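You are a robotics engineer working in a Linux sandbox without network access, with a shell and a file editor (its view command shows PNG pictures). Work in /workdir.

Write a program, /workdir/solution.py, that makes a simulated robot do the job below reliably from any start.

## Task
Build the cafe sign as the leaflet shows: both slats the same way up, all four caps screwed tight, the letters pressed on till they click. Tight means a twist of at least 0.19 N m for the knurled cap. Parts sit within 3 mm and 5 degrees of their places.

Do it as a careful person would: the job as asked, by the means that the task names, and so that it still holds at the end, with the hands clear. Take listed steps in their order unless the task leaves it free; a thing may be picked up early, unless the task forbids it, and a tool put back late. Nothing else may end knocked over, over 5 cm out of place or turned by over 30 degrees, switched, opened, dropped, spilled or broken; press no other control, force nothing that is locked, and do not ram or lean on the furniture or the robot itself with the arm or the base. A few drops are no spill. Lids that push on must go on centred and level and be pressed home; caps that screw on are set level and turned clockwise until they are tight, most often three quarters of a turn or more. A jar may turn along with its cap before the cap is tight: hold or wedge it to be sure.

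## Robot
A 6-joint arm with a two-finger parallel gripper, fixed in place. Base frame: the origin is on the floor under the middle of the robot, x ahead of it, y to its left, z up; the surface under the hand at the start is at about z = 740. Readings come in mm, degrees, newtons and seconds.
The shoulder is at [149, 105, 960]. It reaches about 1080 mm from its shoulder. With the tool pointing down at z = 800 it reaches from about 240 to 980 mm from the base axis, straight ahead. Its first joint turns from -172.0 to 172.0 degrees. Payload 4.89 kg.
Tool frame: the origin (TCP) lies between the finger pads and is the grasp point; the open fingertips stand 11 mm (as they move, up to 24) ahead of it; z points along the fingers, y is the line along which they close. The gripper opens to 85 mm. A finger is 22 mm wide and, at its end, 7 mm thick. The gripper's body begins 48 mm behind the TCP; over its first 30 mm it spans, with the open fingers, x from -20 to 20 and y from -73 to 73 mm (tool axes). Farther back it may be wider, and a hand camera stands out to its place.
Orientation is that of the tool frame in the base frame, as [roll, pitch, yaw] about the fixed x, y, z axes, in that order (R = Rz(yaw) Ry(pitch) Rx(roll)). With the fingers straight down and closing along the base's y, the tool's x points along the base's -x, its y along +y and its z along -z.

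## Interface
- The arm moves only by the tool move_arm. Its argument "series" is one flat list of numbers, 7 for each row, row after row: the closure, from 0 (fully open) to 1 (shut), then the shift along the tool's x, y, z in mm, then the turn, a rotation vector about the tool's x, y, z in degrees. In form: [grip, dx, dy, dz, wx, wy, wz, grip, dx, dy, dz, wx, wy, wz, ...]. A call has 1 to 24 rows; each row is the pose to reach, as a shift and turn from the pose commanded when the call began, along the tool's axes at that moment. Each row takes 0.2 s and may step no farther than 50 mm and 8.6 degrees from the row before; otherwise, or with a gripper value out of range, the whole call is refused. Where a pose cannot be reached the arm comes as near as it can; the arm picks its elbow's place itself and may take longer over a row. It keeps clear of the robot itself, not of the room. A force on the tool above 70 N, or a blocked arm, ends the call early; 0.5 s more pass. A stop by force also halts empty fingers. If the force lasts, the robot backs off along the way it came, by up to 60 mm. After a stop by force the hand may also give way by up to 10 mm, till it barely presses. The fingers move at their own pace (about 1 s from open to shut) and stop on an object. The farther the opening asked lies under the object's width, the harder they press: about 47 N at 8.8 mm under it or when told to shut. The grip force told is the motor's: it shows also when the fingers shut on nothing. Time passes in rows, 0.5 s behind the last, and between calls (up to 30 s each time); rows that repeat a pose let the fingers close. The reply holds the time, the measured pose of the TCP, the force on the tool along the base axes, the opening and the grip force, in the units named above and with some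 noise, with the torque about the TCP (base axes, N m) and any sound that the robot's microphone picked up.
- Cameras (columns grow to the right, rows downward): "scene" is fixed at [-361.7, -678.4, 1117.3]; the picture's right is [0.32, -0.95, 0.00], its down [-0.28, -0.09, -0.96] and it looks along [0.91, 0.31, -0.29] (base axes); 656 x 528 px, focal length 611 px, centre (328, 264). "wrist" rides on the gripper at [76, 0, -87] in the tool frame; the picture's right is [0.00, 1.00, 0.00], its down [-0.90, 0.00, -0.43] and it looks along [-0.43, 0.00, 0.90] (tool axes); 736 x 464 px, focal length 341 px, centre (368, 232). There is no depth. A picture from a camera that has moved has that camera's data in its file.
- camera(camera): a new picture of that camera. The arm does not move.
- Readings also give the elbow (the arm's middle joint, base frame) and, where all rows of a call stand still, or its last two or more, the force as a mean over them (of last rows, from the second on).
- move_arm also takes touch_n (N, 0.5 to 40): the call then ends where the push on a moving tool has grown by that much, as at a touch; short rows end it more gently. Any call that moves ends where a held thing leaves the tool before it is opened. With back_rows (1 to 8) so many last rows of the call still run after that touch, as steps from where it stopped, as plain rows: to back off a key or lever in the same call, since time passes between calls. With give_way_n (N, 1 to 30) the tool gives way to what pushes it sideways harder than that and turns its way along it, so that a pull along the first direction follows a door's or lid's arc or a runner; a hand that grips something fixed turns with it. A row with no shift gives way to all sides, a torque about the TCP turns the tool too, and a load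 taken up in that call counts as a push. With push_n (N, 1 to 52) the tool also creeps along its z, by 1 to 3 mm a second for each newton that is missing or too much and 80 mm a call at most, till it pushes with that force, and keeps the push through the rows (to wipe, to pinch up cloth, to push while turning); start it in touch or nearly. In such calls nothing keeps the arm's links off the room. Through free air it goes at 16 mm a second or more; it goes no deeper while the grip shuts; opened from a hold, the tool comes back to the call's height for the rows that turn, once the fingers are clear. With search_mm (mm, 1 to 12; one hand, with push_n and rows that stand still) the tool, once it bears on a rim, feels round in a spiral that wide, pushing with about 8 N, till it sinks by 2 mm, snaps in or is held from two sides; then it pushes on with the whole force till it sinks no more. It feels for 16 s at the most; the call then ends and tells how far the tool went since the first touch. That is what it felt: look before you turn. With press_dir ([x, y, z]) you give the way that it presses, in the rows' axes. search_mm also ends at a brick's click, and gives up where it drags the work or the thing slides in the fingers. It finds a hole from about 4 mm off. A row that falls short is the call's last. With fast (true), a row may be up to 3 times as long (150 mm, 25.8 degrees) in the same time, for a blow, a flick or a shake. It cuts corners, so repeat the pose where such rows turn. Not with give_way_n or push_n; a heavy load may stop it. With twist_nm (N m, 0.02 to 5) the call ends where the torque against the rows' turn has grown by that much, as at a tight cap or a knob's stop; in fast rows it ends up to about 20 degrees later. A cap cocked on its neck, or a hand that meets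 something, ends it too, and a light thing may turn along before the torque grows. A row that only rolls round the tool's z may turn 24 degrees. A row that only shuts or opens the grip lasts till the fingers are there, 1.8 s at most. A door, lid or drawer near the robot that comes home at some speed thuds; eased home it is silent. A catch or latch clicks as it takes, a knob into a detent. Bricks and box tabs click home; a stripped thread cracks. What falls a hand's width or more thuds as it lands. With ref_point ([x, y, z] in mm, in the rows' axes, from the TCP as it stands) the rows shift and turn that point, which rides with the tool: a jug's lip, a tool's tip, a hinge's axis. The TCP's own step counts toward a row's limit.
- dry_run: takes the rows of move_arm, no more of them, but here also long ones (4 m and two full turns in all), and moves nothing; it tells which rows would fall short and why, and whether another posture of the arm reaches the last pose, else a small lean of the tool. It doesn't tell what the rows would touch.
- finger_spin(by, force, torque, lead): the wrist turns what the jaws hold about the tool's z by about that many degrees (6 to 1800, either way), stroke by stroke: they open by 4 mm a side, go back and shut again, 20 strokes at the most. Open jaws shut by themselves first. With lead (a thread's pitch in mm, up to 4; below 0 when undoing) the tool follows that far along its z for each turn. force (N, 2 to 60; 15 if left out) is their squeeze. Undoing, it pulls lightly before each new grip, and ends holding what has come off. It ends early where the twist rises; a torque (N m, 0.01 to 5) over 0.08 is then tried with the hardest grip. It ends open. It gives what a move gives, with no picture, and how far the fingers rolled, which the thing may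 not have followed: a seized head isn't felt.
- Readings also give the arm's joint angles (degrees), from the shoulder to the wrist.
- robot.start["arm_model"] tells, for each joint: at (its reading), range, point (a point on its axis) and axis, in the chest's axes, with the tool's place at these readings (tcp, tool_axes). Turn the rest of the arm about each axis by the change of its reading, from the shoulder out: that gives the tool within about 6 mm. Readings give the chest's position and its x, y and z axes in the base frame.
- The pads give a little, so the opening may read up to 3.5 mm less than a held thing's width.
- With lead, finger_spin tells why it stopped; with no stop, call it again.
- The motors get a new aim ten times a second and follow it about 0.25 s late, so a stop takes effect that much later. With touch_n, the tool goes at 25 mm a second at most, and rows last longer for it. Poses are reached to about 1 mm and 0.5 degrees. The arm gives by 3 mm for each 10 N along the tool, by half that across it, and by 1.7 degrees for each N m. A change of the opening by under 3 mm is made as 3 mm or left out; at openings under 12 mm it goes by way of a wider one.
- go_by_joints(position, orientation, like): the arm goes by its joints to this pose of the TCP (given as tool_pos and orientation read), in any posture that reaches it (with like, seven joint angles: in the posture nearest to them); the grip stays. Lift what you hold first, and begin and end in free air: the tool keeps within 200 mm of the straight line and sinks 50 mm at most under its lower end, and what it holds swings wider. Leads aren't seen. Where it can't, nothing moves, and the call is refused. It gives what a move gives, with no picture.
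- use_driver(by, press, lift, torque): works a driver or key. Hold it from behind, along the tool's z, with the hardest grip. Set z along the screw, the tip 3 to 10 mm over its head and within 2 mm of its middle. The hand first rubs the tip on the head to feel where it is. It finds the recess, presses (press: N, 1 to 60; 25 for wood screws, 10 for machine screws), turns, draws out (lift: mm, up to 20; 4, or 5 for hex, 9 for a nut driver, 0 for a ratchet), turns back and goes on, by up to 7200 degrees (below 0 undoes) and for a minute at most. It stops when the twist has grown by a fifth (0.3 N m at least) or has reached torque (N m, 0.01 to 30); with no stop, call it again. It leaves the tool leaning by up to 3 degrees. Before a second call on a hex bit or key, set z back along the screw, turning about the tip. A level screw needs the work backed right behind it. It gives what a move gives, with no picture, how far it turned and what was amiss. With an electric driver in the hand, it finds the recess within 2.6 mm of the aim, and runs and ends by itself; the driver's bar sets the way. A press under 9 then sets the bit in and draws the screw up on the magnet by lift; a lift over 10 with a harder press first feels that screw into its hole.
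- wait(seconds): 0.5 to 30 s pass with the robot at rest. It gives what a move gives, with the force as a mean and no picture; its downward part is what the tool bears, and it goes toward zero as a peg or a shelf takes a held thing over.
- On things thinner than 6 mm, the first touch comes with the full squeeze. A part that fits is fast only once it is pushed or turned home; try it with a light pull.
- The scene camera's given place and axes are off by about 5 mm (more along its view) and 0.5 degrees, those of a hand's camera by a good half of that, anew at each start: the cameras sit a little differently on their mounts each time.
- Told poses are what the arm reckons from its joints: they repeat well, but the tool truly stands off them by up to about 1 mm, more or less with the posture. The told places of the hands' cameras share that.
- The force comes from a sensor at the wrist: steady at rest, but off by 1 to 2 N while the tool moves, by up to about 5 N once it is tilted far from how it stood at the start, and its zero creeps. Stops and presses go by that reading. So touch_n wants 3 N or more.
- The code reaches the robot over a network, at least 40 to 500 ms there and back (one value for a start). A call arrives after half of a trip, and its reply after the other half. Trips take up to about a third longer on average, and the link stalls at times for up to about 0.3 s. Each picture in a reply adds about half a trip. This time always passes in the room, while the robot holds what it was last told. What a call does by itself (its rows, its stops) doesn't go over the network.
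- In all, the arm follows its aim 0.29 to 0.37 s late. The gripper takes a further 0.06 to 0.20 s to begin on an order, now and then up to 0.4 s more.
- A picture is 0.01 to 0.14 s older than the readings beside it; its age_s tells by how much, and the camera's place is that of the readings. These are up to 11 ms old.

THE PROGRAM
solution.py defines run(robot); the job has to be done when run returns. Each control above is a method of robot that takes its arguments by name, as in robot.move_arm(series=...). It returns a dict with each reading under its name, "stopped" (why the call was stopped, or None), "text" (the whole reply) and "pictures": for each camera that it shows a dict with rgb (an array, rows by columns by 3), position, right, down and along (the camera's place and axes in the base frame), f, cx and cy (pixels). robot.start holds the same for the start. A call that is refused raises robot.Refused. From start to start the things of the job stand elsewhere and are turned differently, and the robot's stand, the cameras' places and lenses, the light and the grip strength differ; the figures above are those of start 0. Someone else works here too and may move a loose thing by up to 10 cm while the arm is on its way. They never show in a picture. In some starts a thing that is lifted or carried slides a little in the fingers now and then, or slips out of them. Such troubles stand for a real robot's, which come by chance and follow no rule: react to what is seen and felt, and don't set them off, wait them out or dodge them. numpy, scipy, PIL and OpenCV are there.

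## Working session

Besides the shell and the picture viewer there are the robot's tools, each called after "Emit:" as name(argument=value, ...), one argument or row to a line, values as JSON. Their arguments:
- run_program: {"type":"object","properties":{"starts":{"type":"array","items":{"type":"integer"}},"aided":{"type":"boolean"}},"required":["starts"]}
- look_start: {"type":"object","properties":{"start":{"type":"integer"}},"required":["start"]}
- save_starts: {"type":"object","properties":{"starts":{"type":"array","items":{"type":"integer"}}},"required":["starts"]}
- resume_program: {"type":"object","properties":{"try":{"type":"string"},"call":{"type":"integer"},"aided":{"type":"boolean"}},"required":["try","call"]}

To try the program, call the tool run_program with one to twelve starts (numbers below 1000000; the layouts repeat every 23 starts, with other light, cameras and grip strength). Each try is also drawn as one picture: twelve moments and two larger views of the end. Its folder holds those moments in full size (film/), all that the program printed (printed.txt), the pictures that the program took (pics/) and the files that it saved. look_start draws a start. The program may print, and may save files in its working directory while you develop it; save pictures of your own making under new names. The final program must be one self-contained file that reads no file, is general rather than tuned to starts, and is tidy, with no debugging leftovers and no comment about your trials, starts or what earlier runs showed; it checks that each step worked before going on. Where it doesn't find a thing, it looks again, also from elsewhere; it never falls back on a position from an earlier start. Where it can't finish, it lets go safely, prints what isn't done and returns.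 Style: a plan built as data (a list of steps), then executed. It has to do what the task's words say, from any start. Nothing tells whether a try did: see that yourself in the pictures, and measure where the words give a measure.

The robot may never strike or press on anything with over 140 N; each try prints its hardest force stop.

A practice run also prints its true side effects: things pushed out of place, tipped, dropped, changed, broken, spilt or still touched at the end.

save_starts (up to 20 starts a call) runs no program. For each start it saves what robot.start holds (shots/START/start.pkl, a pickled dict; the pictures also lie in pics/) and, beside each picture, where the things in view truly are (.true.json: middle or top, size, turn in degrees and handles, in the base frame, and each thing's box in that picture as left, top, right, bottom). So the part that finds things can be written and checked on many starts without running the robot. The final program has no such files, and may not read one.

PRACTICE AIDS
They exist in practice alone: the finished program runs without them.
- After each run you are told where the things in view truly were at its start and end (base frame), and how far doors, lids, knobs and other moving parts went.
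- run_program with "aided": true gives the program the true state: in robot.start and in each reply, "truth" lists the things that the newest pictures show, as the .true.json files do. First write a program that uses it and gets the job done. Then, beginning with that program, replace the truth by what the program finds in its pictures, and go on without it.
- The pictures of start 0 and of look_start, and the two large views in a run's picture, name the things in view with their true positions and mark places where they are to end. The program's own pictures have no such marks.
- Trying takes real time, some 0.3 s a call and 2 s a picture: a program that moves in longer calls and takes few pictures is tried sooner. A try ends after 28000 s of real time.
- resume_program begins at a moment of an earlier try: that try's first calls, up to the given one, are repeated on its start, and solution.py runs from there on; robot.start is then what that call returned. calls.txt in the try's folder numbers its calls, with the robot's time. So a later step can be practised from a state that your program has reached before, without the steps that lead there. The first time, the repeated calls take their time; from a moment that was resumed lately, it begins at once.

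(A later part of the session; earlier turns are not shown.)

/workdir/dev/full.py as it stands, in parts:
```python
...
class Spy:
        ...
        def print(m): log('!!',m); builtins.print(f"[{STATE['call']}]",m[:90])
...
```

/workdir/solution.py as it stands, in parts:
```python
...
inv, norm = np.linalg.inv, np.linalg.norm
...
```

```bash
cd /workdir && cat > /tmp/chk.py <<'EOF'
import numpy as np
# board, teal, white, caps x4, F, E, C, A  (x, y, yaw)
D={
380:[(454,627,-45),(426,598,-45),(483,654,-45),(331,694),(388,751),(521,503),(578,559),(500,637,-45),(536,601,-45),(430,708,-45),(465,672,-45)],
381:[(411,510,-92),(451,508,88),(371,511,87),(365,377),(445,374),(456,644),(376,647),(372,536,87),(374,586,87),(367,436,87),(370,486,88)],
382:[(527,607,-61),(491,588,-61),(561,626,-61),(497,745),(626,508),(556,469),(427,706),(573,604,-61),(597,560,-61),(525,691,-61),(549,648,-61)],
383:[(433,635,-51),(402,610,-51),(464,659,-51),(317,715),(548,554),(486,504),(380,765),(480,639,-51),(511,600,-51),(417,718,-51),(449,678,-52)],
384:[(395,540,125),(362,518,-56),(428,564,-55),(439,407),(285,629),(351,674),(505,452),(442,543,-55),(471,502,-55),(385,626,-55),(414,585,-55)],
385:[(509,527,-41),(482,498,-41),(535,557,-41),(381,586),(637,468),(434,646),(584,408),(554,541,-42),(591,508,-41),(479,607,-41),(516,574,-41)],
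386:[(371,510,30),(392,476,30),(351,545,30),(275,408),(467,613),(234,477),(508,544),(373,557,30),(416,582,30),(287,507,30),(330,532,30)],
387:[(391,511,-132),(421,484,48),(361,538,48),(511,584),(270,438),(452,637),(330,384),(378,556,47),(412,593,48),(311,482,48),(345,519,48)],
388:[(654,463,135),(625,434,-45),(682,491,-45),(722,339),(530,530),(587,586),(778,396),(700,474,-45),(735,438,-45),(629,544,-44),(664,509,-45)],
389:[(566,470,-143),(590,439,37),(543,502,37),(434,421),(698,519),(650,583),(482,357),(563,517,37),(603,547,37),(483,457,37),(523,487,37)],
390:[(466,607,-45),(437,579,-45),(494,635,-45),(533,483),(342,675),(399,731),(589,540),(511,617,-46),(547,582,-45),(441,688,-45),(476,653,-45)],
391:[(589,-167,141),(564,-198,-39),(614,-136,-39),(719,-220),(669,-282),(508,-51),(458,-114),(634,-152,-39),(673,-183,-39),(555,-89,-39),(594,-121,-39)]}
for s,(b,t,w,*r) in D.items():
    yaw=b[2]+(180 if abs((b[2]-w[2]+180)%360-180)>90 else 0); a=np.radians(yaw)
    loc=lambda p:np.array([[np.cos(a),np.sin(a)],[-np.sin(a),np.cos(a)]])@(np.array(p[:2])-b[:2])
    e=[np.linalg.norm(loc(t)-(0,-40)),np.linalg.norm(loc(w)-(0,40))]+[np.linalg.norm(abs(loc(c))-(135,40)) for c in r[:4]]+[np.linalg.norm(loc(l)-(x,40)) for l,x in zip(r[4:],(25,75,-75,-25))]
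    print(s,'max mm %.1f'%max(e),'max deg',max(abs((p[2]-yaw+180)%360-180) for p in (t,w,*r[4:])))
EOF
python3 /tmp/chk.py; head -3 runs/060_start380/calls.txt; grep -i -m3 finger_spin runs/060_start380/calls.txt; for s in $(seq 380 391); do echo -n "$s spins $(grep -c finger_spin runs/060_start$s/calls.txt); "; done; echo
python3 - <<'EOF'
import cv2,glob,numpy as np
L=[]
for s in range(380,392):
    f=sorted(glob.glob(f'runs/060_start{s}/pics/*_wrist.png'),key=lambda f:int(f.split('/')[-1].split('_')[0]))[-1]
    im=cv2.resize(cv2.imread(f),None,fx=.8,fy=.8,interpolation=cv2.INTER_AREA); cv2.putText(im,str(s),(4,18),0,.6,(0,255,255),2); L.append(im)
cv2.imwrite('/tmp/end060.jpg',np.vstack([np.hstack(L[i:i+3]) for i in range(0,12,3)]))
EOF
md5sum solution.py runs/060_start391/solution.py
```

```text
380 max mm 1.5 max deg 0
381 max mm 1.5 max deg 1
382 max mm 1.6 max deg 0
383 max mm 1.9 max deg 1
384 max mm 1.7 max deg 1
385 max mm 1.4 max deg 1
386 max mm 1.3 max deg 0
387 max mm 1.2 max deg 1
388 max mm 1.0 max deg 1
389 max mm 1.2 max deg 0
390 max mm 1.1 max deg 1
391 max mm 1.3 max deg 0
1 2.2 s move_arm
2 3.6 s wait
3 3.9 s camera
347 704.5 s finger_spin
352 725.9 s finger_spin
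413 875.6 s finger_spin
380 spins 7; 381 spins 6; 382 spins 6; 383 spins 4; 384 spins 5; 385 spins 6; 386 spins 6; 387 spins 4; 388 spins 6; 389 spins 7; 390 spins 7; 391 spins 5; 
c2c221f296b31e39f76f4b66a6ddc395  solution.py
c2c221f296b31e39f76f4b66a6ddc395  runs/060_start391/solution.py
```

View /tmp/end060.jpg

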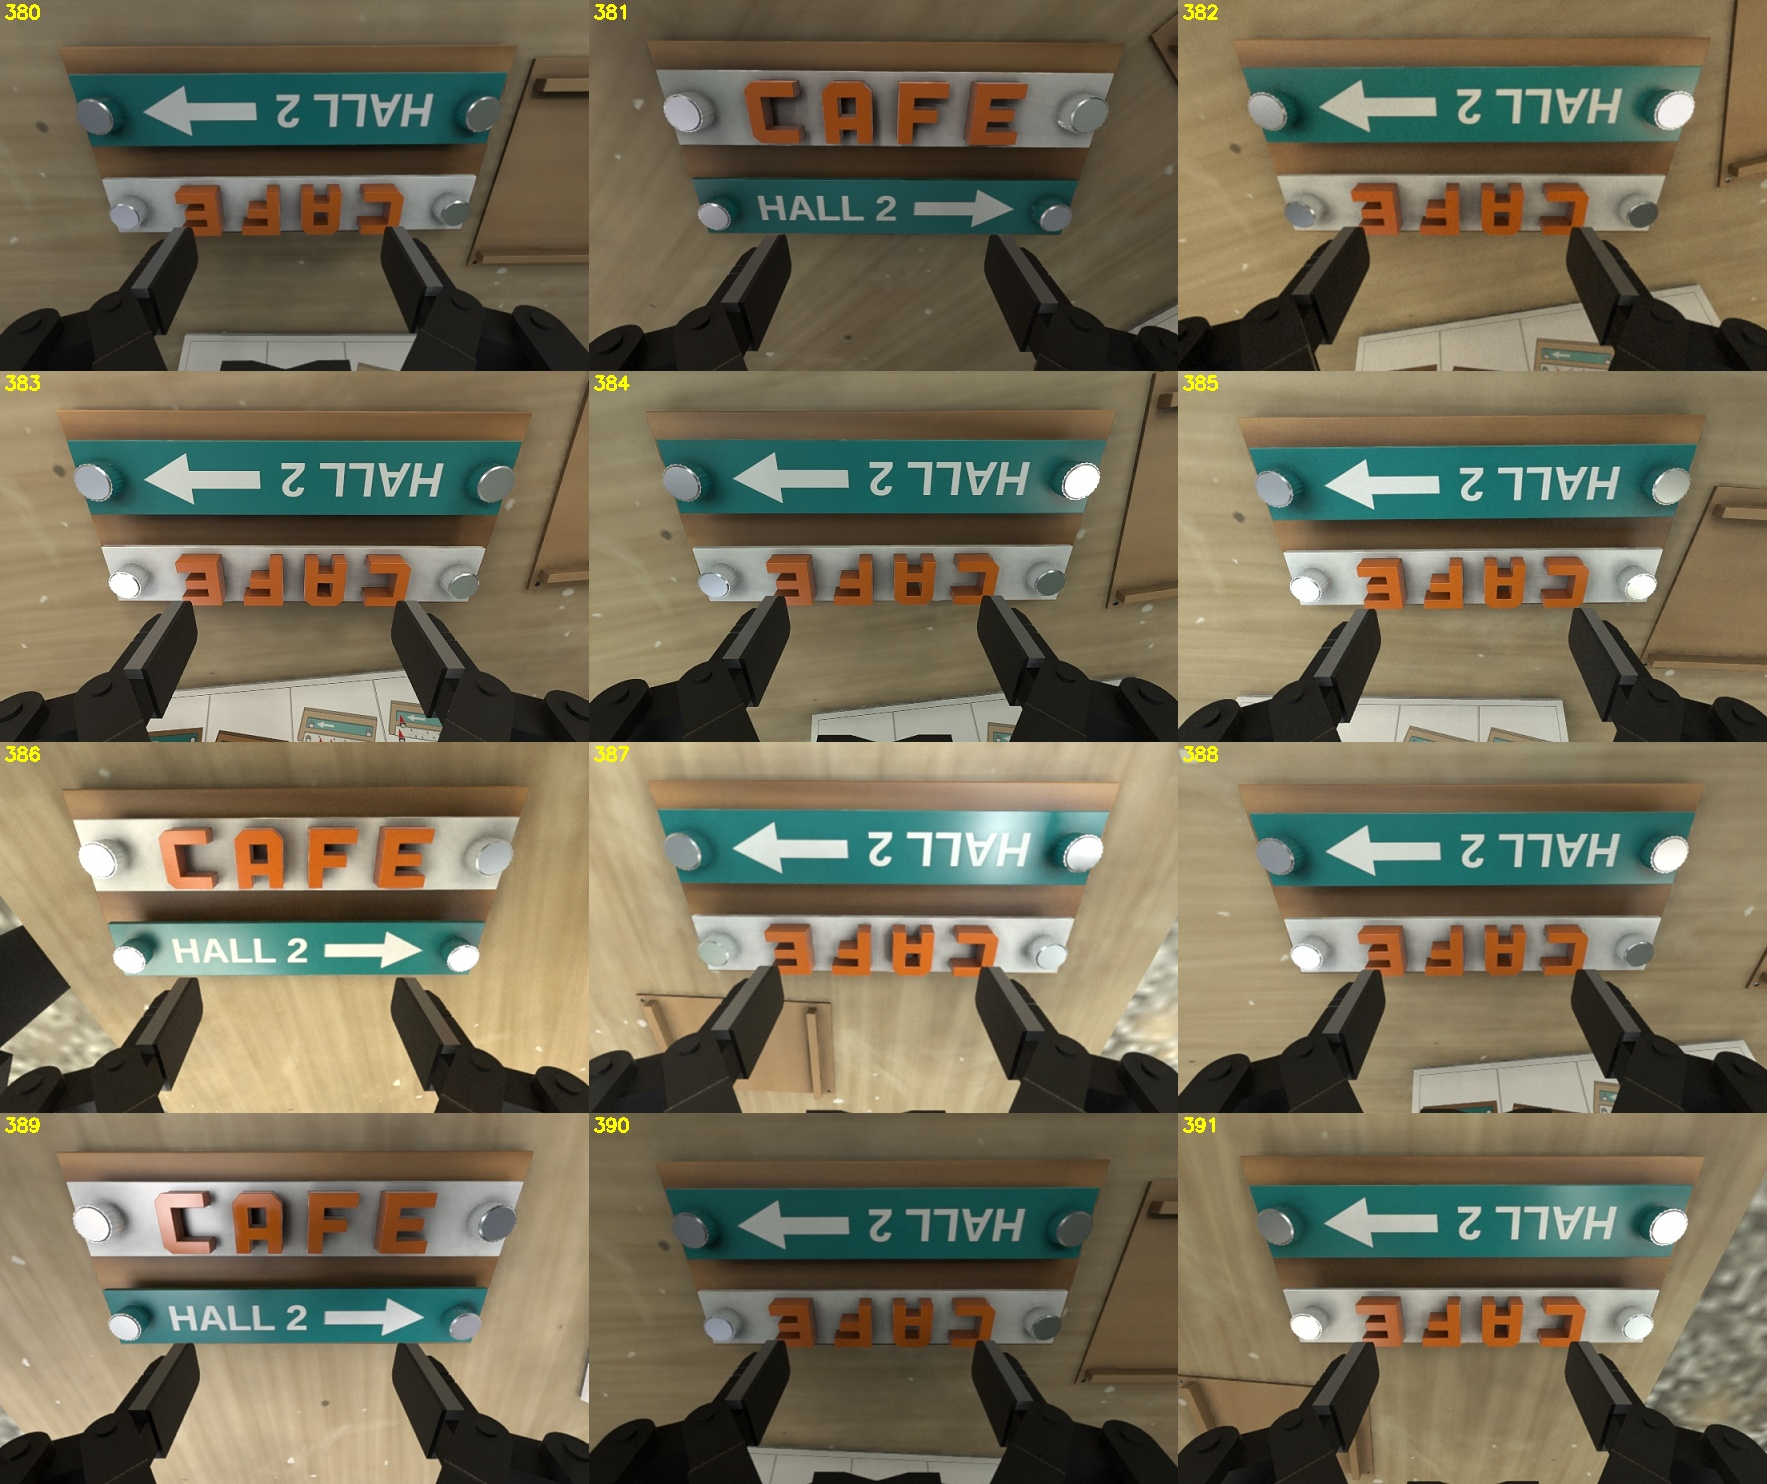

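Emit:
run_program(
  starts=[392,393,394,395,396,397,398,399,400,401,402],
)

```text
start 392: the program ran to its end; ended at 1228 s after 657 calls; force stops 0; side effects: none; picture: runs/061_start392/film.png
truly, at the start (base frame, mm): sign backboard middle [309.0, 597.0, 766.0], turned -128.0 degrees; sign spacer middle [791.0, 340.0, 750.0], turned 160.0 degrees; sign spacer middle [553.0, 343.0, 750.0], turned 95.0 degrees; sign spacer middle [697.0, 267.0, 750.0], turned -15.0 degrees; sign spacer middle [611.0, 549.0, 750.0], turned -72.0 degrees; teal arrow slat middle [158.0, 870.0, 758.0], turned 43.0 degrees; white letter slat middle [237.0, 814.0, 761.0], turned 42.0 degrees; knurled cap middle [464.0, 434.0, 748.0], turned 79.0 degrees; knurled cap middle [409.0, 304.0, 748.0], turned 129.0 degrees; knurled cap middle [455.0, 373.0, 748.0], turned -28.0 degrees; knurled cap middle [551.0, 414.0, 748.0], turned -49.0 degrees; raised f letter middle [771.0, 579.0, 747.0], turned -120.0 degrees; raised e letter middle [732.0, 385.0, 747.0], turned -58.0 degrees; raised c letter middle [794.0, 410.0, 747.0], turned -45.0 degrees; raised a letter middle [639.0, 463.0, 747.0], turned 147.0 degrees
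truly, at the end (base frame, mm): sign backboard middle [309.0, 596.0, 766.0], turned -128.0 degrees; sign spacer middle [258.0, 465.0, 768.0], turned -168.0 degrees; sign spacer middle [423.0, 677.0, 768.0], turned -6.0 degrees; teal arrow slat middle [341.0, 572.0, 780.0], turned 52.0 degrees; white letter slat middle [277.0, 619.0, 783.0], turned 52.0 degrees; knurled cap middle [424.0, 677.0, 791.0], turned 134.0 degrees; knurled cap middle [258.0, 464.0, 791.0], turned 153.0 degrees; knurled cap middle [361.0, 727.0, 791.0], turned -75.0 degrees; knurled cap middle [195.0, 514.0, 791.0], turned -39.0 degrees; raised f letter middle [293.0, 639.0, 791.0], turned 52.0 degrees; raised e letter middle [323.0, 679.0, 791.0], turned 52.0 degrees; raised c letter middle [231.0, 560.0, 791.0], turned 52.0 degrees; raised a letter middle [262.0, 600.0, 791.0], turned 52.0 degrees
The sign is built.

start 393: the program ran to its end; ended at 1591 s after 710 calls; force stops 0; side effects: none; picture: runs/061_start393/film.png
truly, at the start (base frame, mm): sign backboard middle [587.0, 700.0, 766.0], turned 125.0 degrees; sign spacer middle [674.0, 482.0, 750.0], turned -150.0 degrees; sign spacer middle [806.0, 554.0, 750.0], turned 126.0 degrees; sign spacer middle [908.0, 351.0, 750.0], turned -173.0 degrees; sign spacer middle [643.0, 245.0, 750.0], turned -22.0 degrees; teal arrow slat middle [293.0, 866.0, 758.0], turned 44.0 degrees; white letter slat middle [351.0, 807.0, 761.0], turned 48.0 degrees; knurled cap middle [915.0, 250.0, 748.0], turned -55.0 degrees; knurled cap middle [795.0, 495.0, 748.0], turned -37.0 degrees; knurled cap middle [797.0, 288.0, 748.0], turned 15.0 degrees; knurled cap middle [802.0, 435.0, 748.0], turned 118.0 degrees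; raised f letter middle [915.0, 537.0, 747.0], turned 66.0 degrees; raised e letter middle [470.0, 484.0, 747.0], turned 100.0 degrees; raised c letter middle [608.0, 412.0, 747.0], turned -161.0 degrees; raised a letter middle [817.0, 357.0, 747.0], turned -42.0 degrees
truly, at the end (base frame, mm): sign backboard middle [557.0, 663.0, 766.0], turned 136.0 degrees; sign spacer middle [681.0, 597.0, 768.0], turned -60.0 degrees; sign spacer middle [625.0, 540.0, 768.0], turned -148.0 degrees; teal arrow slat middle [529.0, 635.0, 780.0], turned -44.0 degrees; white letter slat middle [584.0, 692.0, 783.0], turned -44.0 degrees; knurled cap middle [625.0, 540.0, 791.0], turned -24.0 degrees; knurled cap middle [488.0, 786.0, 791.0], turned -67.0 degrees; knurled cap middle [681.0, 597.0, 791.0], turned 87.0 degrees; knurled cap middle [432.0, 728.0, 791.0], turned 133.0 degrees; raised f letter middle [602.0, 675.0, 791.0], turned -45.0 degrees; raised e letter middle [638.0, 640.0, 791.0], turned -44.0 degrees; raised c letter middle [531.0, 745.0, 791.0], turned -44.0 degrees; raised a letter middle [567.0, 710.0, 791.0], turned -45.0 degrees
The sign is built.

start 394: the program ran to its end; ended at 1345 s after 618 calls; force stops 1, the hardest at 70 N; side effects: none; picture: runs/061_start394/film.png
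truly, at the start (base frame, mm): sign backboard middle [639.0, 96.0, 766.0], turned -95.0 degrees; sign spacer middle [812.0, -54.0, 750.0], turned -131.0 degrees; sign spacer middle [498.0, -82.0, 750.0], turned -5.0 degrees; sign spacer middle [543.0, -260.0, 750.0], turned 168.0 degrees; sign spacer middle [713.0, -210.0, 750.0], turned -73.0 degrees; teal arrow slat middle [700.0, 444.0, 758.0], turned 2.0 degrees; white letter slat middle [707.0, 361.0, 761.0], turned 4.0 degrees; knurled cap middle [518.0, -392.0, 748.0], turned 132.0 degrees; knurled cap middle [428.0, -125.0, 748.0], turned -53.0 degrees; knurled cap middle [936.0, -135.0, 748.0], turned 90.0 degrees; knurled cap middle [567.0, -320.0, 748.0], turned -130.0 degrees; raised f letter middle [627.0, -398.0, 747.0], turned -176.0 degrees; raised e letter middle [780.0, 78.0, 747.0], turned 54.0 degrees; raised c letter middle [855.0, 42.0, 747.0], turned -153.0 degrees; raised a letter middle [819.0, -249.0, 747.0], turned 93.0 degrees
truly, at the end (base frame, mm): sign backboard middle [636.0, 96.0, 766.0], turned -95.0 degrees; sign spacer middle [585.0, -35.0, 768.0], turned -125.0 degrees; sign spacer middle [665.0, -41.0, 768.0], turned -117.0 degrees; teal arrow slat middle [595.0, 100.0, 780.0], turned -94.0 degrees; white letter slat middle [675.0, 93.0, 783.0], turned -95.0 degrees; knurled cap middle [665.0, -41.0, 791.0], turned -148.0 degrees; knurled cap middle [585.0, -35.0, 791.0], turned -88.0 degrees; knurled cap middle [607.0, 234.0, 791.0], turned 121.0 degrees; knurled cap middle [686.0, 228.0, 791.0], turned -139.0 degrees; raised f letter middle [673.0, 68.0, 791.0], turned -95.0 degrees; raised e letter middle [669.0, 18.0, 791.0], turned -94.0 degrees; raised c letter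 middle [681.0, 168.0, 791.0], turned -95.0 degrees; raised a letter middle [677.0, 118.0, 791.0], turned -95.0 degrees
The sign is built.

start 395: the program ran to its end; ended at 1513 s after 820 calls; force stops 0; side effects: none; picture: runs/061_start395/film.png
truly, at the start (base frame, mm): sign backboard middle [517.0, 677.0, 766.0], turned -55.0 degrees; sign spacer middle [451.0, 411.0, 750.0], turned -156.0 degrees; sign spacer middle [824.0, 301.0, 750.0], turned -95.0 degrees; sign spacer middle [856.0, 337.0, 750.0], turned -138.0 degrees; sign spacer middle [356.0, 557.0, 750.0], turned 141.0 degrees; teal arrow slat middle [245.0, 891.0, 758.0], turned 46.0 degrees; white letter slat middle [325.0, 845.0, 761.0], turned 41.0 degrees; knurled cap middle [656.0, 427.0, 748.0], turned -68.0 degrees; knurled cap middle [715.0, 267.0, 748.0], turned 99.0 degrees; knurled cap middle [732.0, 348.0, 748.0], turned 123.0 degrees; knurled cap middle [882.0, 505.0, 748.0], turned 177.0 degrees; raised f letter middle [471.0, 255.0, 747.0], turned 126.0 degrees; raised e letter middle [375.0, 381.0, 747.0], turned -21.0 degrees; raised c letter middle [804.0, 389.0, 747.0], turned -121.0 degrees; raised a letter middle [742.0, 477.0, 747.0], turned -128.0 degrees
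truly, at the end (base frame, mm): sign backboard middle [519.0, 664.0, 766.0], turned -55.0 degrees; sign spacer middle [628.0, 575.0, 768.0], turned -27.0 degrees; sign spacer middle [563.0, 530.0, 768.0], turned -58.0 degrees; teal arrow slat middle [486.0, 642.0, 780.0], turned -55.0 degrees; white letter slat middle [552.0, 687.0, 783.0], turned -55.0 degrees; knurled cap middle [628.0, 576.0, 791.0], turned -22.0 degrees; knurled cap middle [475.0, 798.0, 791.0], turned 68.0 degrees; knurled cap middle [409.0, 752.0, 791.0], turned 136.0 degrees; knurled cap middle [562.0, 530.0, 791.0], turned 154.0 degrees; raised f letter middle [566.0, 666.0, 791.0], turned -55.0 degrees; raised e letter middle [594.0, 625.0, 791.0], turned -55.0 degrees; raised c letter middle [509.0, 748.0, 791.0], turned -55.0 degrees; raised a letter middle [538.0, 707.0, 791.0], turned -55.0 degrees
Setback: stopped in row 6: the held thing left the tool; the commanded pose is now the measured one
Setback: stopped in row 5: the held thing left the tool; the commanded pose is now the measured one
The sign is built.

start 396: the program ran to its end; ended at 1165 s after 583 calls; force stops 0; side effects: none; picture: runs/061_start396/film.png
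truly, at the start (base frame, mm): sign backboard middle [599.0, 202.0, 766.0], turned -9.0 degrees; sign spacer middle [555.0, -285.0, 750.0], turned 44.0 degrees; sign spacer middle [868.0, 88.0, 750.0], turned -124.0 degrees; sign spacer middle [923.0, 9.0, 750.0], turned -170.0 degrees; sign spacer middle [608.0, 33.0, 750.0], turned 62.0 degrees; teal arrow slat middle [701.0, 546.0, 758.0], turned -3.0 degrees; white letter slat middle [725.0, 460.0, 761.0], turned -2.0 degrees; knurled cap middle [690.0, -143.0, 748.0], turned -9.0 degrees; knurled cap middle [516.0, 2.0, 748.0], turned 114.0 degrees; knurled cap middle [640.0, -54.0, 748.0], turned 4.0 degrees; knurled cap middle [953.0, -39.0, 748.0], turned -21.0 degrees; raised f letter middle [670.0, 47.0, 747.0], turned 87.0 degrees; raised e letter middle [744.0, -66.0, 747.0], turned 153.0 degrees; raised c letter middle [800.0, 49.0, 747.0], turned -138.0 degrees; raised a letter middle [522.0, -185.0, 747.0], turned 95.0 degrees
truly, at the end (base frame, mm): sign backboard middle [599.0, 201.0, 766.0], turned -9.0 degrees; sign spacer middle [459.0, 183.0, 768.0], turned 119.0 degrees; sign spacer middle [738.0, 219.0, 768.0], turned -177.0 degrees; sign spacer middle [725.0, 139.0, 768.0], turned -144.0 degrees; teal arrow slat middle [591.0, 161.0, 780.0], turned -9.0 degrees; white letter slat middle [605.0, 240.0, 783.0], turned -10.0 degrees; knurled cap middle [459.0, 184.0, 791.0], turned 40.0 degrees; knurled cap middle [738.0, 218.0, 791.0], turned 50.0 degrees; knurled cap middle [472.0, 263.0, 791.0], turned 13.0 degrees; knurled cap middle [725.0, 139.0, 791.0], turned 11.0 degrees; raised f letter middle [630.0, 236.0, 791.0], turned -10.0 degrees; raised e letter middle [679.0, 227.0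, 791.0], turned -10.0 degrees; raised c letter middle [531.0, 252.0, 791.0], turned -10.0 degrees; raised a letter middle [580.0, 244.0, 791.0], turned -10.0 degrees
The sign is built.

start 397: the program ran to its end; ended at 1236 s after 629 calls; force stops 0; side effects: none; picture: runs/061_start397/film.png
truly, at the start (base frame, mm): sign backboard middle [638.0, 330.0, 766.0], turned -171.0 degrees; sign spacer middle [538.0, -261.0, 750.0], turned 80.0 degrees; sign spacer middle [460.0, -210.0, 750.0], turned 126.0 degrees; sign spacer middle [866.0, -14.0, 750.0], turned 152.0 degrees; sign spacer middle [421.0, 158.0, 750.0], turned 175.0 degrees; teal arrow slat middle [645.0, 607.0, 758.0], turned -3.0 degrees; white letter slat middle [653.0, 512.0, 761.0], turned 5.0 degrees; knurled cap middle [634.0, 104.0, 748.0], turned 103.0 degrees; knurled cap middle [652.0, -120.0, 748.0], turned -2.0 degrees; knurled cap middle [577.0, 148.0, 748.0], turned -171.0 degrees; knurled cap middle [718.0, 90.0, 748.0], turned -92.0 degrees; raised f letter middle [780.0, 76.0, 747.0], turned -146.0 degrees; raised e letter middle [636.0, -69.0, 747.0], turned 69.0 degrees; raised c letter middle [447.0, -138.0, 747.0], turned -44.0 degrees; raised a letter middle [507.0, 80.0, 747.0], turned -1.0 degrees
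truly, at the end (base frame, mm): sign backboard middle [638.0, 329.0, 766.0], turned -171.0 degrees; sign spacer middle [764.0, 391.0, 768.0], turned 83.0 degrees; sign spacer middle [511.0, 268.0, 768.0], turned 175.0 degrees; sign spacer middle [498.0, 347.0, 768.0], turned 167.0 degrees; sign spacer middle [777.0, 312.0, 768.0], turned -131.0 degrees; teal arrow slat middle [644.0, 290.0, 780.0], turned 9.0 degrees; white letter slat middle [631.0, 369.0, 783.0], turned 9.0 degrees; knurled cap middle [764.0, 391.0, 791.0], turned 47.0 degrees; knurled cap middle [511.0, 268.0, 791.0], turned 22.0 degrees; knurled cap middle [498.0, 347.0, 791.0], turned 177.0 degrees; knurled cap middle [777.0, 312.0, 791.0], turned -42.0 degrees; raised f letter middle [656.0, 373.0, 791.0], turned 10.0 degrees; raised e letter middle [705.0, 381.0, 791.0], turned 9.0 degrees; raised c letter middle [557.0, 356.0, 791.0], turned 9.0 degrees; raised a letter middle [606.0, 365.0, 791.0], turned 10.0 degrees
The sign is built.

start 398: the program ran to its end; ended at 1273 s after 658 calls; force stops 0; side effects: none; picture: runs/061_start398/film.png
truly, at the start (base frame, mm): sign backboard middle [417.0, 565.0, 766.0], turned 6.0 degrees; sign spacer middle [756.0, 321.0, 750.0], turned -166.0 degrees; sign spacer middle [944.0, 592.0, 750.0], turned -49.0 degrees; sign spacer middle [499.0, 296.0, 750.0], turned 172.0 degrees; sign spacer middle [524.0, 347.0, 750.0], turned 148.0 degrees; teal arrow slat middle [274.0, 920.0, 758.0], turned 44.0 degrees; white letter slat middle [332.0, 832.0, 761.0], turned 42.0 degrees; knurled cap middle [609.0, 377.0, 748.0], turned 156.0 degrees; knurled cap middle [704.0, 448.0, 748.0], turned -6.0 degrees; knurled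 cap middle [699.0, 534.0, 748.0], turned 155.0 degrees; knurled cap middle [833.0, 600.0, 748.0], turned -171.0 degrees; raised f letter middle [650.0, 298.0, 747.0], turned 58.0 degrees; raised e letter middle [801.0, 477.0, 747.0], turned 124.0 degrees; raised c letter middle [627.0, 701.0, 747.0], turned 161.0 degrees; raised a letter middle [760.0, 423.0, 747.0], turned -120.0 degrees
truly, at the end (base frame, mm): sign backboard middle [416.0, 564.0, 766.0], turned 5.0 degrees; sign spacer middle [285.0, 513.0, 768.0], turned -126.0 degrees; sign spacer middle [554.0, 537.0, 768.0], turned -11.0 degrees; teal arrow slat middle [419.0, 524.0, 780.0], turned 5.0 degrees; white letter slat middle [412.0, 604.0, 783.0], turned 5.0 degrees; knurled cap middle [285.0, 512.0, 791.0], turned 174.0 degrees; knurled cap middle [547.0, 616.0, 791.0], turned -75.0 degrees; knurled cap middle [278.0, 592.0, 791.0], turned 165.0 degrees; knurled cap middle [554.0, 537.0, 791.0], turned -176.0 degrees; raised f letter middle [437.0, 606.0, 791.0], turned 5.0 degrees; raised e letter middle [487.0, 611.0, 791.0], turned 5.0 degrees; raised c letter middle [337.0, 598.0, 791.0], turned 5.0 degrees; raised a letter middle [387.0, 602.0, 791.0], turned 5.0 degrees
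The sign is built.

start 399: the program ran to its end; ended at 1329 s after 684 calls; force stops 0; side effects: none; picture: runs/061_start399/film.png
truly, at the start (base frame, mm): sign backboard middle [549.0, 552.0, 766.0], turned -46.0 degrees; sign spacer middle [890.0, 407.0, 750.0], turned -101.0 degrees; sign spacer middle [736.0, 232.0, 750.0], turned -76.0 degrees; sign spacer middle [937.0, 253.0, 750.0], turned -167.0 degrees; sign spacer middle [524.0, 306.0, 750.0], turned 42.0 degrees; teal arrow slat middle [318.0, 813.0, 758.0], turned 45.0 degrees; white letter slat middle [390.0, 780.0, 761.0], turned 48.0 degrees; knurled cap middle [763.0, 427.0, 748.0], turned 137.0 degrees; knurled cap middle [666.0, 231.0, 748.0], turned -112.0 degrees; knurled cap middle [822.0, 274.0, 748.0], turned 21.0 degrees; knurled cap middle [758.0, 192.0, 748.0], turned 122.0 degrees; raised f letter middle [811.0, 387.0, 747.0], turned -170.0 degrees; raised e letter middle [475.0, 405.0, 747.0], turned -122.0 degrees; raised c letter middle [654.0, 625.0, 747.0], turned 134.0 degrees; raised a letter middle [474.0, 276.0, 747.0], turned -18.0 degrees
truly, at the end (base frame, mm): sign backboard middle [549.0, 550.0, 766.0], turned -46.0 degrees; sign spacer middle [426.0, 618.0, 768.0], turned -133.0 degrees; sign spacer middle [483.0, 674.0, 768.0], turned 22.0 degrees; teal arrow slat middle [520.0, 522.0, 780.0], turned -46.0 degrees; white letter slat middle [577.0, 577.0, 783.0], turned -46.0 degrees; knurled cap middle [426.0, 618.0, 791.0], turned 160.0 degrees; knurled cap middle [614.0, 425.0, 791.0], turned -88.0 degrees; knurled cap middle [483.0, 674.0, 791.0], turned 5.0 degrees; knurled cap middle [672.0, 481.0, 791.0], turned -161.0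 degrees; raised f letter middle [595.0, 559.0, 791.0], turned -46.0 degrees; raised e letter middle [630.0, 523.0, 791.0], turned -45.0 degrees; raised c letter middle [525.0, 631.0, 791.0], turned -46.0 degrees; raised a letter middle [560.0, 595.0, 791.0], turned -46.0 degrees
The sign is built.

start 400: the program ran to its end; ended at 1325 s after 742 calls; force stops 0; side effects: none; picture: runs/061_start400/film.png
truly, at the start (base frame, mm): sign backboard middle [403.0, 627.0, 766.0], turned -136.0 degrees; sign spacer middle [694.0, 272.0, 750.0], turned 155.0 degrees; sign spacer middle [627.0, 705.0, 750.0], turned 20.0 degrees; sign spacer middle [564.0, 513.0, 750.0], turned 114.0 degrees; sign spacer middle [590.0, 449.0, 750.0], turned 139.0 degrees; teal arrow slat middle [320.0, 946.0, 758.0], turned 42.0 degrees; white letter slat middle [365.0, 878.0, 761.0], turned 44.0 degrees; knurled cap middle [408.0, 468.0, 748.0], turned -138.0 degrees; knurled cap middle [816.0, 273.0, 748.0], turned -114.0 degrees; knurled cap middle [855.0, 329.0, 748.0], turned -7.0 degrees; knurled cap middle [472.0, 447.0, 748.0], turned -109.0 degrees; raised f letter middle [845.0, 605.0, 747.0], turned -140.0 degrees; raised e letter middle [803.0, 521.0, 747.0], turned -8.0 degrees; raised c letter middle [733.0, 376.0, 747.0], turned 132.0 degrees; raised a letter middle [650.0, 359.0, 747.0], turned 123.0 degrees
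truly, at the end (base frame, mm): sign backboard middle [409.0, 631.0, 766.0], turned -136.0 degrees; sign spacer middle [284.0, 566.0, 768.0], turned -170.0 degrees; sign spacer middle [534.0, 696.0, 768.0], turned 67.0 degrees; sign spacer middle [479.0, 753.0, 768.0], turned 83.0 degrees; sign spacer middle [340.0, 508.0, 768.0], turned 153.0 degrees; teal arrow slat middle [438.0, 602.0, 780.0], turned 44.0 degrees; white letter slat middle [381.0, 659.0, 783.0], turned 44.0 degrees; knurled cap middle [534.0, 696.0, 791.0], turned -169.0 degrees; knurled cap middle [479.0, 753.0, 791.0], turned -129.0 degrees; knurled cap middle [284.0, 566.0, 791.0], turned 5.0 degrees; knurled cap middle [340.0, 508.0, 791.0], turned -99.0 degrees; raised f letter middle [399.0, 677.0, 791.0], turned 44.0 degrees; raised e letter middle [435.0, 711.0, 791.0], turned 44.0 degrees; raised c letter middle [327.0, 607.0, 791.0], turned 44.0 degrees; raised a letter middle [363.0, 642.0, 791.0], turned 44.0 degrees
Setback: the fingers did not get the spacer
Setback: stopped in row 5: the held thing left the tool; the commanded pose is now the measured one
The sign is built.

start 401: the program ran to its end; ended at 1282 s after 669 calls; force stops 0; side effects: none; picture: runs/061_start401/film.png
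truly, at the start (base frame, mm): sign backboard middle [360.0, 486.0, 766.0], turned -152.0 degrees; sign spacer middle [571.0, 623.0, 750.0], turned -14.0 degrees; sign spacer middle [621.0, 345.0, 750.0], turned -77.0 degrees; sign spacer middle [489.0, 319.0, 750.0], turned 78.0 degrees; sign spacer middle [561.0, 319.0, 750.0], turned 87.0 degrees; teal arrow slat middle [224.0, 830.0, 758.0], turned 42.0 degrees; white letter slat middle [267.0, 762.0, 761.0], turned 44.0 degrees; knurled cap middle [473.0, 241.0, 748.0], turned 156.0 degrees; knurled cap middle [676.0, 158.0, 748.0], turned -123.0 degrees; knurled cap middle [702.0, 269.0, 748.0], turned -177.0 degrees; knurled cap middle [509.0, 399.0, 748.0], turned -109.0 degrees; raised f letter middle [417.0, 193.0, 747.0], turned -35.0 degrees; raised e letter middle [616.0, 276.0, 747.0], turned -32.0 degrees; raised c letter middle [632.0, 553.0, 747.0], turned 65.0 degrees; raised a letter middle [731.0, 562.0, 747.0], turned -162.0 degrees
truly, at the end (base frame, mm): sign backboard middle [360.0, 485.0, 766.0], turned -152.0 degrees; sign spacer middle [260.0, 387.0, 768.0], turned 18.0 degrees; sign spacer middle [461.0, 583.0, 768.0], turned -114.0 degrees; sign spacer middle [499.0, 514.0, 768.0], turned 132.0 degrees; sign spacer middle [222.0, 458.0, 768.0], turned 95.0 degrees; teal arrow slat middle [380.0, 450.0, 780.0], turned 28.0 degrees; white letter slat middle [342.0, 520.0, 783.0], turned 28.0 degrees; knurled cap middle [222.0, 457.0, 791.0], turned 104.0 degrees; knurled cap middle [461.0, 584.0, 791.0], turned -169.0 degrees; knurled cap middle [498.0, 513.0, 791.0], turned -122.0 degrees; knurled cap middle [260.0, 387.0, 791.0], turned -60.0 degrees; raised f letter middle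 [364.0, 532.0, 790.0], turned 28.0 degrees; raised e letter middle [408.0, 555.0, 791.0], turned 28.0 degrees; raised c letter middle [276.0, 485.0, 790.0], turned 28.0 degrees; raised a letter middle [320.0, 509.0, 790.0], turned 28.0 degrees
Setback: the fingers did not get the cap
The sign is built.

start 402: the program ran to its end; ended at 1339 s after 748 calls; force stops 0; side effects: none; picture: runs/061_start402/film.png
truly, at the start (base frame, mm): sign backboard middle [672.0, 671.0, 766.0], turned -37.0 degrees; sign spacer middle [952.0, 300.0, 750.0], turned -48.0 degrees; sign spacer middle [815.0, 274.0, 750.0], turned 0.0 degrees; sign spacer middle [474.0, 528.0, 750.0], turned 25.0 degrees; sign spacer middle [691.0, 327.0, 750.0], turned -137.0 degrees; teal arrow slat middle [380.0, 884.0, 758.0], turned 45.0 degrees; white letter slat middle [419.0, 812.0, 761.0], turned 47.0 degrees; knurled cap middle [521.0, 614.0, 748.0], turned -114.0 degrees; knurled cap middle [763.0, 379.0, 748.0], turned -1.0 degrees; knurled cap middle [874.0, 397.0, 748.0], turned -123.0 degrees; knurled cap middle [853.0, 503.0, 748.0], turned 105.0 degrees; raised f letter middle [679.0, 257.0, 747.0], turned -27.0 degrees; raised e letter middle [763.0, 212.0, 747.0], turned -122.0 degrees; raised c letter middle [618.0, 411.0, 747.0], turned -99.0 degrees; raised a letter middle [897.0, 169.0, 747.0], turned 71.0 degrees
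truly, at the end (base frame, mm): sign backboard middle [617.0, 639.0, 766.0], turned -41.0 degrees; sign spacer middle [692.0, 520.0, 768.0], turned -12.0 degrees; sign spacer middle [745.0, 579.0, 768.0], turned -64.0 degrees; teal arrow slat middle [591.0, 609.0, 780.0], turned -41.0 degrees; white letter slat middle [644.0, 668.0, 783.0], turned -41.0 degrees; knurled cap middle [490.0, 698.0, 791.0], turned -127.0 degrees; knurled cap middle [745.0, 580.0, 791.0], turned 66.0 degrees; knurled cap middle [543.0, 758.0, 791.0], turned -149.0 degrees; knurled cap middle [692.0, 520.0, 791.0], turned 126.0 degrees; raised f letter middle [662.0, 652.0, 791.0], turned -42.0 degrees; raised e letter middle [700.0, 619.0, 791.0], turned -41.0 degrees; raised c letter middle [587.0, 718.0, 791.0], turned -41.0 degrees; raised a letter middle [625.0, 685.0, 791.0], turned -41.0 degrees
The sign is built.
```

```bash
cd /workdir && python3 - <<'EOF'
import re
s=open('/tmp/chk.py').read()
D='''D={
392:[(309,596,-128),(341,572,52),(277,619,52),(424,677),(258,464),(361,727),(195,514),(293,639,52),(323,679,52),(231,560,52),(262,600,52)],
393:[(557,663,136),(529,635,-44),(584,692,-44),(625,540),(488,786),(681,597),(432,728),(602,675,-45),(638,640,-44),(531,745,-44),(567,710,-45)],
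394:[(636,96,-95),(595,100,-94),(675,93,-95),(665,-41),(585,-35),(607,234),(686,228),(673,68,-95),(669,18,-94),(681,168,-95),(677,118,-95)],
395:[(519,664,-55),(486,642,-55),(552,687,-55),(628,576),(475,798),(409,752),(562,530),(566,666,-55),(594,625,-55),(509,748,-55),(538,707,-55)],
396:[(599,201,-9),(591,161,-9),(605,240,-10),(459,184),(738,218),(472,263),(725,139),(630,236,-10),(679,227,-10),(531,252,-10),(580,244,-10)],
397:[(638,329,-171),(644,290,9),(631,369,9),(764,391),(511,268),(498,347),(777,312),(656,373,10),(705,381,9),(557,356,9),(606,365,10)],
398:[(416,564,5),(419,524,5),(412,604,5),(285,512),(547,616),(278,592),(554,537),(437,606,5),(487,611,5),(337,598,5),(387,602,5)],
399:[(549,550,-46),(520,522,-46),(577,577,-46),(426,618),(614,425),(483,674),(672,481),(595,559,-46),(630,523,-45),(525,631,-46),(560,595,-46)],
400:[(409,631,-136),(438,602,44),(381,659,44),(534,696),(479,753),(284,566),(340,508),(399,677,44),(435,711,44),(327,607,44),(363,642,44)],
401:[(360,485,-152),(380,450,28),(342,520,28),(222,457),(461,584),(498,513),(260,387),(364,532,28),(408,555,28),(276,485,28),(320,509,28)],
402:[(617,639,-41),(591,609,-41),(644,668,-41),(490,698),(745,580),(543,758),(692,520),(662,652,-42),(700,619,-41),(587,718,-41),(625,685,-41)]}
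'''
exec(s[:s.index('D={')]+D+s[s.index('for s,'):])
import cv2,glob
L=[]
for s in range(392,403):
    f=sorted(glob.glob(f'runs/061_start{s}/pics/*_wrist.png'),key=lambda f:int(f.split('/')[-1].split('_')[0]))[-1]
    im=cv2.resize(cv2.imread(f),None,fx=.7,fy=.7,interpolation=cv2.INTER_AREA); cv2.putText(im,str(s),(4,18),0,.6,(0,255,255),2); L.append(im)
L.append(L[0]*0)
cv2.imwrite('/tmp/end061.jpg',np.vstack([np.hstack(L[i:i+3]) for i in range(0,12,3)]))
EOF
cat runs/061_start394/printed.txt; awk 'NF>4' runs/061_start394/calls.txt | head; awk '{n=substr($4,1,1); printf "%s%s:%.1f ", ($4=="camera"?"\n"$1" ":""), n, $2-t; t=$2}' runs/061_start394/calls.txt | tail -n +15
```

```text
392 max mm 1.7 max deg 0
393 max mm 1.4 max deg 1
394 max mm 1.9 max deg 1
395 max mm 1.7 max deg 0
396 max mm 1.8 max deg 1
397 max mm 1.7 max deg 1
398 max mm 1.1 max deg 0
399 max mm 1.4 max deg 1
400 max mm 1.2 max deg 0
401 max mm 1.3 max deg 0
402 max mm 1.7 max deg 1
The sign is built.
44 c:0.2 m:7.1 w:1.3 
47 c:0.2 m:1.8 w:1.4 
50 c:0.3 m:4.7 w:1.3 
53 c:0.4 m:3.1 w:1.4 m:2.2 m:2.0 w:1.3 
59 c:0.4 m:1.9 w:1.4 m:4.1 w:1.4 
64 c:0.3 m:2.0 m:5.8 w:1.3 
68 c:0.3 m:2.2 m:3.3 w:1.3 
72 c:0.3 m:4.5 w:1.4 
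75 c:0.3 m:2.7 w:1.3 m:2.3 m:1.8 w:1.2 
81 c:0.4 m:2.0 w:1.4 m:4.3 w:1.3 
86 c:0.2 m:2.0 m:5.7 w:1.4 
90 c:0.4 m:2.2 m:3.0 w:1.5 
94 c:0.2 m:3.4 w:1.3 
97 c:0.3 m:2.7 w:1.3 m:2.2 m:1.8 w:1.3 
103 c:0.3 m:2.0 w:1.3 m:3.7 w:1.4 
108 c:0.3 m:1.9 m:1.4 m:1.6 m:5.7 w:1.3 
114 c:0.3 m:2.1 m:2.5 w:1.4 
118 c:0.3 m:4.7 w:1.3 
121 c:0.2 m:3.2 w:1.2 m:2.2 m:2.0 w:1.3 
127 c:0.3 m:1.9 w:1.3 m:3.2 w:1.3 
132 c:0.4 m:2.0 m:1.3 m:1.6 m:1.4 m:1.6 m:5.6 w:1.3 
140 c:0.3 m:2.2 m:2.6 w:1.3 
144 c:0.3 m:3.3 w:1.3 
147 c:0.3 m:3.2 w:1.2 m:2.2 m:1.8 w:1.3 
153 c:0.3 m:2.0 w:1.3 m:5.8 m:1.6 w:1.3 
159 c:0.3 m:2.1 m:3.5 w:1.3 
163 c:0.4 m:2.1 m:4.3 w:1.3 
167 c:0.3 m:3.8 w:1.2 
170 c:0.3 m:2.9 w:1.3 m:2.2 m:1.8 w:1.5 
176 c:0.4 m:1.9 w:1.4 m:5.8 m:2.0 w:1.4 
182 c:0.2 m:1.8 m:1.4 m:1.2 m:1.3 m:1.2 m:1.4 m:1.2 m:1.3 m:1.6 m:1.4 m:1.6 m:1.5 m:1.6 m:1.3 m:1.7 m:1.4 m:1.6 m:3.4 w:1.3 
202 c:0.3 m:2.4 m:4.2 w:1.3 
206 c:0.3 m:5.5 w:1.3 
209 c:0.3 m:3.3 w:1.3 m:1.9 m:2.0 w:1.3 
215 c:0.3 m:2.0 w:1.3 m:5.0 w:1.3 
220 c:0.3 m:2.0 m:1.4 m:1.6 m:1.4 m:1.5 m:2.5 w:1.3 
228 c:0.3 m:2.2 m:2.8 w:1.3 
232 c:0.3 m:6.2 m:1.6 w:1.3 
236 c:0.3 m:1.8 m:1.4 m:1.5 m:1.4 m:1.6 m:1.4 m:1.6 m:1.4 m:1.6 m:1.9 m:2.5 m:4.2 m:2.2 m:3.9 m:2.6 m:4.2 m:1.8 m:3.8 m:1.7 m:4.2 m:2.2 m:3.9 m:1.8 m:4.2 f:24.7 m:1.4 m:3.6 m:1.8 m:3.1 f:13.2 m:1.3 m:2.0 m:1.6 m:1.4 m:1.8 m:2.1 m:1.6 m:3.4 w:1.3 
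276 c:0.3 m:5.6 w:1.3 
279 c:0.3 m:2.9 w:1.3 m:2.0 m:2.0 w:1.3 
285 c:0.4 m:1.9 w:1.3 m:4.5 w:1.3 
290 c:0.3 m:2.0 m:1.4 m:1.6 m:1.4 m:1.6 m:1.4 m:1.6 m:2.3 w:1.4 
300 c:0.4 m:2.2 m:2.8 w:1.3 
304 c:0.4 m:6.0 w:1.3 
307 c:0.3 m:1.8 m:2.0 m:1.9 m:4.1 m:2.2 m:3.9 m:1.8 m:4.2 m:2.2 m:3.9 m:1.8 m:4.3 m:2.2 m:3.7 m:2.5 m:4.2 f:24.8 m:1.4 m:3.6 m:2.5 m:1.1 f:12.9 m:1.4 m:2.9 m:1.5 m:1.5 m:1.8 m:2.1 m:1.6 m:5.6 w:1.3 
339 c:0.3 m:4.4 w:1.3 
342 c:0.3 m:2.9 w:1.3 m:2.0 m:1.8 w:1.4 
348 c:0.3 m:1.9 w:1.3 m:4.6 w:1.3 
353 c:0.3 m:1.9 m:2.3 w:1.3 
357 c:0.3 m:2.2 m:2.4 w:1.3 
361 c:0.3 m:6.1 m:1.6 w:1.3 
365 c:0.2 m:1.8 m:1.4 m:1.6 m:1.4 m:1.6 m:2.0 m:2.5 m:4.2 m:2.0 m:3.8 m:1.7 m:4.2 m:2.2 m:3.8 m:1.9 m:4.2 m:1.8 m:3.8 m:2.5 m:4.2 f:33.4 m:1.4 m:2.5 m:1.6 m:1.4 m:1.8 m:2.0 m:1.6 m:3.8 w:1.3 
396 c:0.4 m:3.2 w:1.3 
399 c:0.3 m:2.3 w:1.4 m:1.9 m:1.8 w:1.3 
405 c:0.3 m:2.1 w:1.2 m:3.1 w:1.3 
410 c:0.3 m:1.8 m:1.4 m:1.5 m:1.5 m:1.5 m:1.5 m:1.5 m:2.0 w:1.2 
420 c:0.3 m:3.9 w:1.3 
423 c:0.3 m:1.9 m:2.4 w:1.3 
427 c:0.3 m:5.7 w:1.3 
430 c:0.3 m:1.8 m:2.0 m:1.8 m:4.3 m:1.8 m:3.8 m:1.8 m:4.2 m:1.8 m:3.8 m:1.8 m:4.2 m:2.2 m:3.9 m:1.8 m:4.2 f:50.8 m:1.3 m:2.1 m:1.6 m:1.4 m:1.7 m:1.9 m:1.6 m:5.8 m:1.2 w:1.3 
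458 c:0.3 m:3.0 w:1.3 
461 c:0.3 m:2.3 w:1.6 m:2.0 m:1.8 w:1.3 
467 c:0.3 m:2.0 w:1.3 m:3.6 w:1.3 
472 c:0.3 m:1.9 m:1.5 m:1.5 m:2.4 w:1.3 
478 c:0.3 m:2.3 m:2.0 m:1.5 m:1.6 m:4.2 w:1.4 
485 c:0.3 m:4.5 w:1.3 
488 c:0.3 m:1.8 m:1.4 m:1.6 m:1.4 m:1.5 m:1.4 m:1.6 m:1.5 m:1.6 m:2.2 m:1.9 m:1.6 m:5.8 m:1.4 w:1.3 
504 c:0.4 m:2.3 w:1.3 m:1.9 m:2.0 w:1.4 
510 c:0.3 m:2.0 w:1.3 m:5.8 m:1.8 w:1.3 
516 c:0.3 m:1.9 m:1.4 m:1.6 m:1.3 m:1.6 m:1.5 m:1.5 m:2.5 w:1.3 
526 c:0.2 m:2.3 m:2.0 m:1.6 m:1.8 m:4.2 w:1.2 
533 c:0.3 m:4.3 w:1.4 
536 c:0.2 m:2.5 w:1.3 m:2.0 m:1.9 w:1.3 
542 c:0.3 m:2.0 w:1.3 m:4.4 w:1.3 
547 c:0.3 m:1.6 m:1.3 m:1.6 m:1.4 m:1.6 m:1.4 m:1.5 m:1.4 m:1.7 m:1.5 m:1.5 m:2.1 w:1.3 
561 c:0.3 m:18.6 w:1.3 
564 c:0.3 m:2.4 m:2.0 m:1.6 m:2.6 m:4.2 w:1.3 
571 c:0.3 m:3.3 w:1.3 
574 c:0.4 m:2.5 w:1.2 m:2.0 m:2.0 w:1.4 
580 c:0.3 m:1.9 w:1.3 m:5.8 m:1.3 w:1.3 
586 c:0.2 m:2.0 m:2.5 w:1.3 
590 c:0.3 m:2.4 m:1.9 m:1.6 m:1.8 m:4.1 w:1.3 
597 c:0.4 m:4.2 w:1.3 
600 c:0.3 m:1.4 m:1.4 m:1.6 m:1.4 m:1.6 m:1.4 m:1.6 m:1.4 m:1.6 m:1.4 m:1.5 m:2.2 m:2.0 m:1.6 m:4.2 w:1.4 
617 c:0.2 m:2.7 
```

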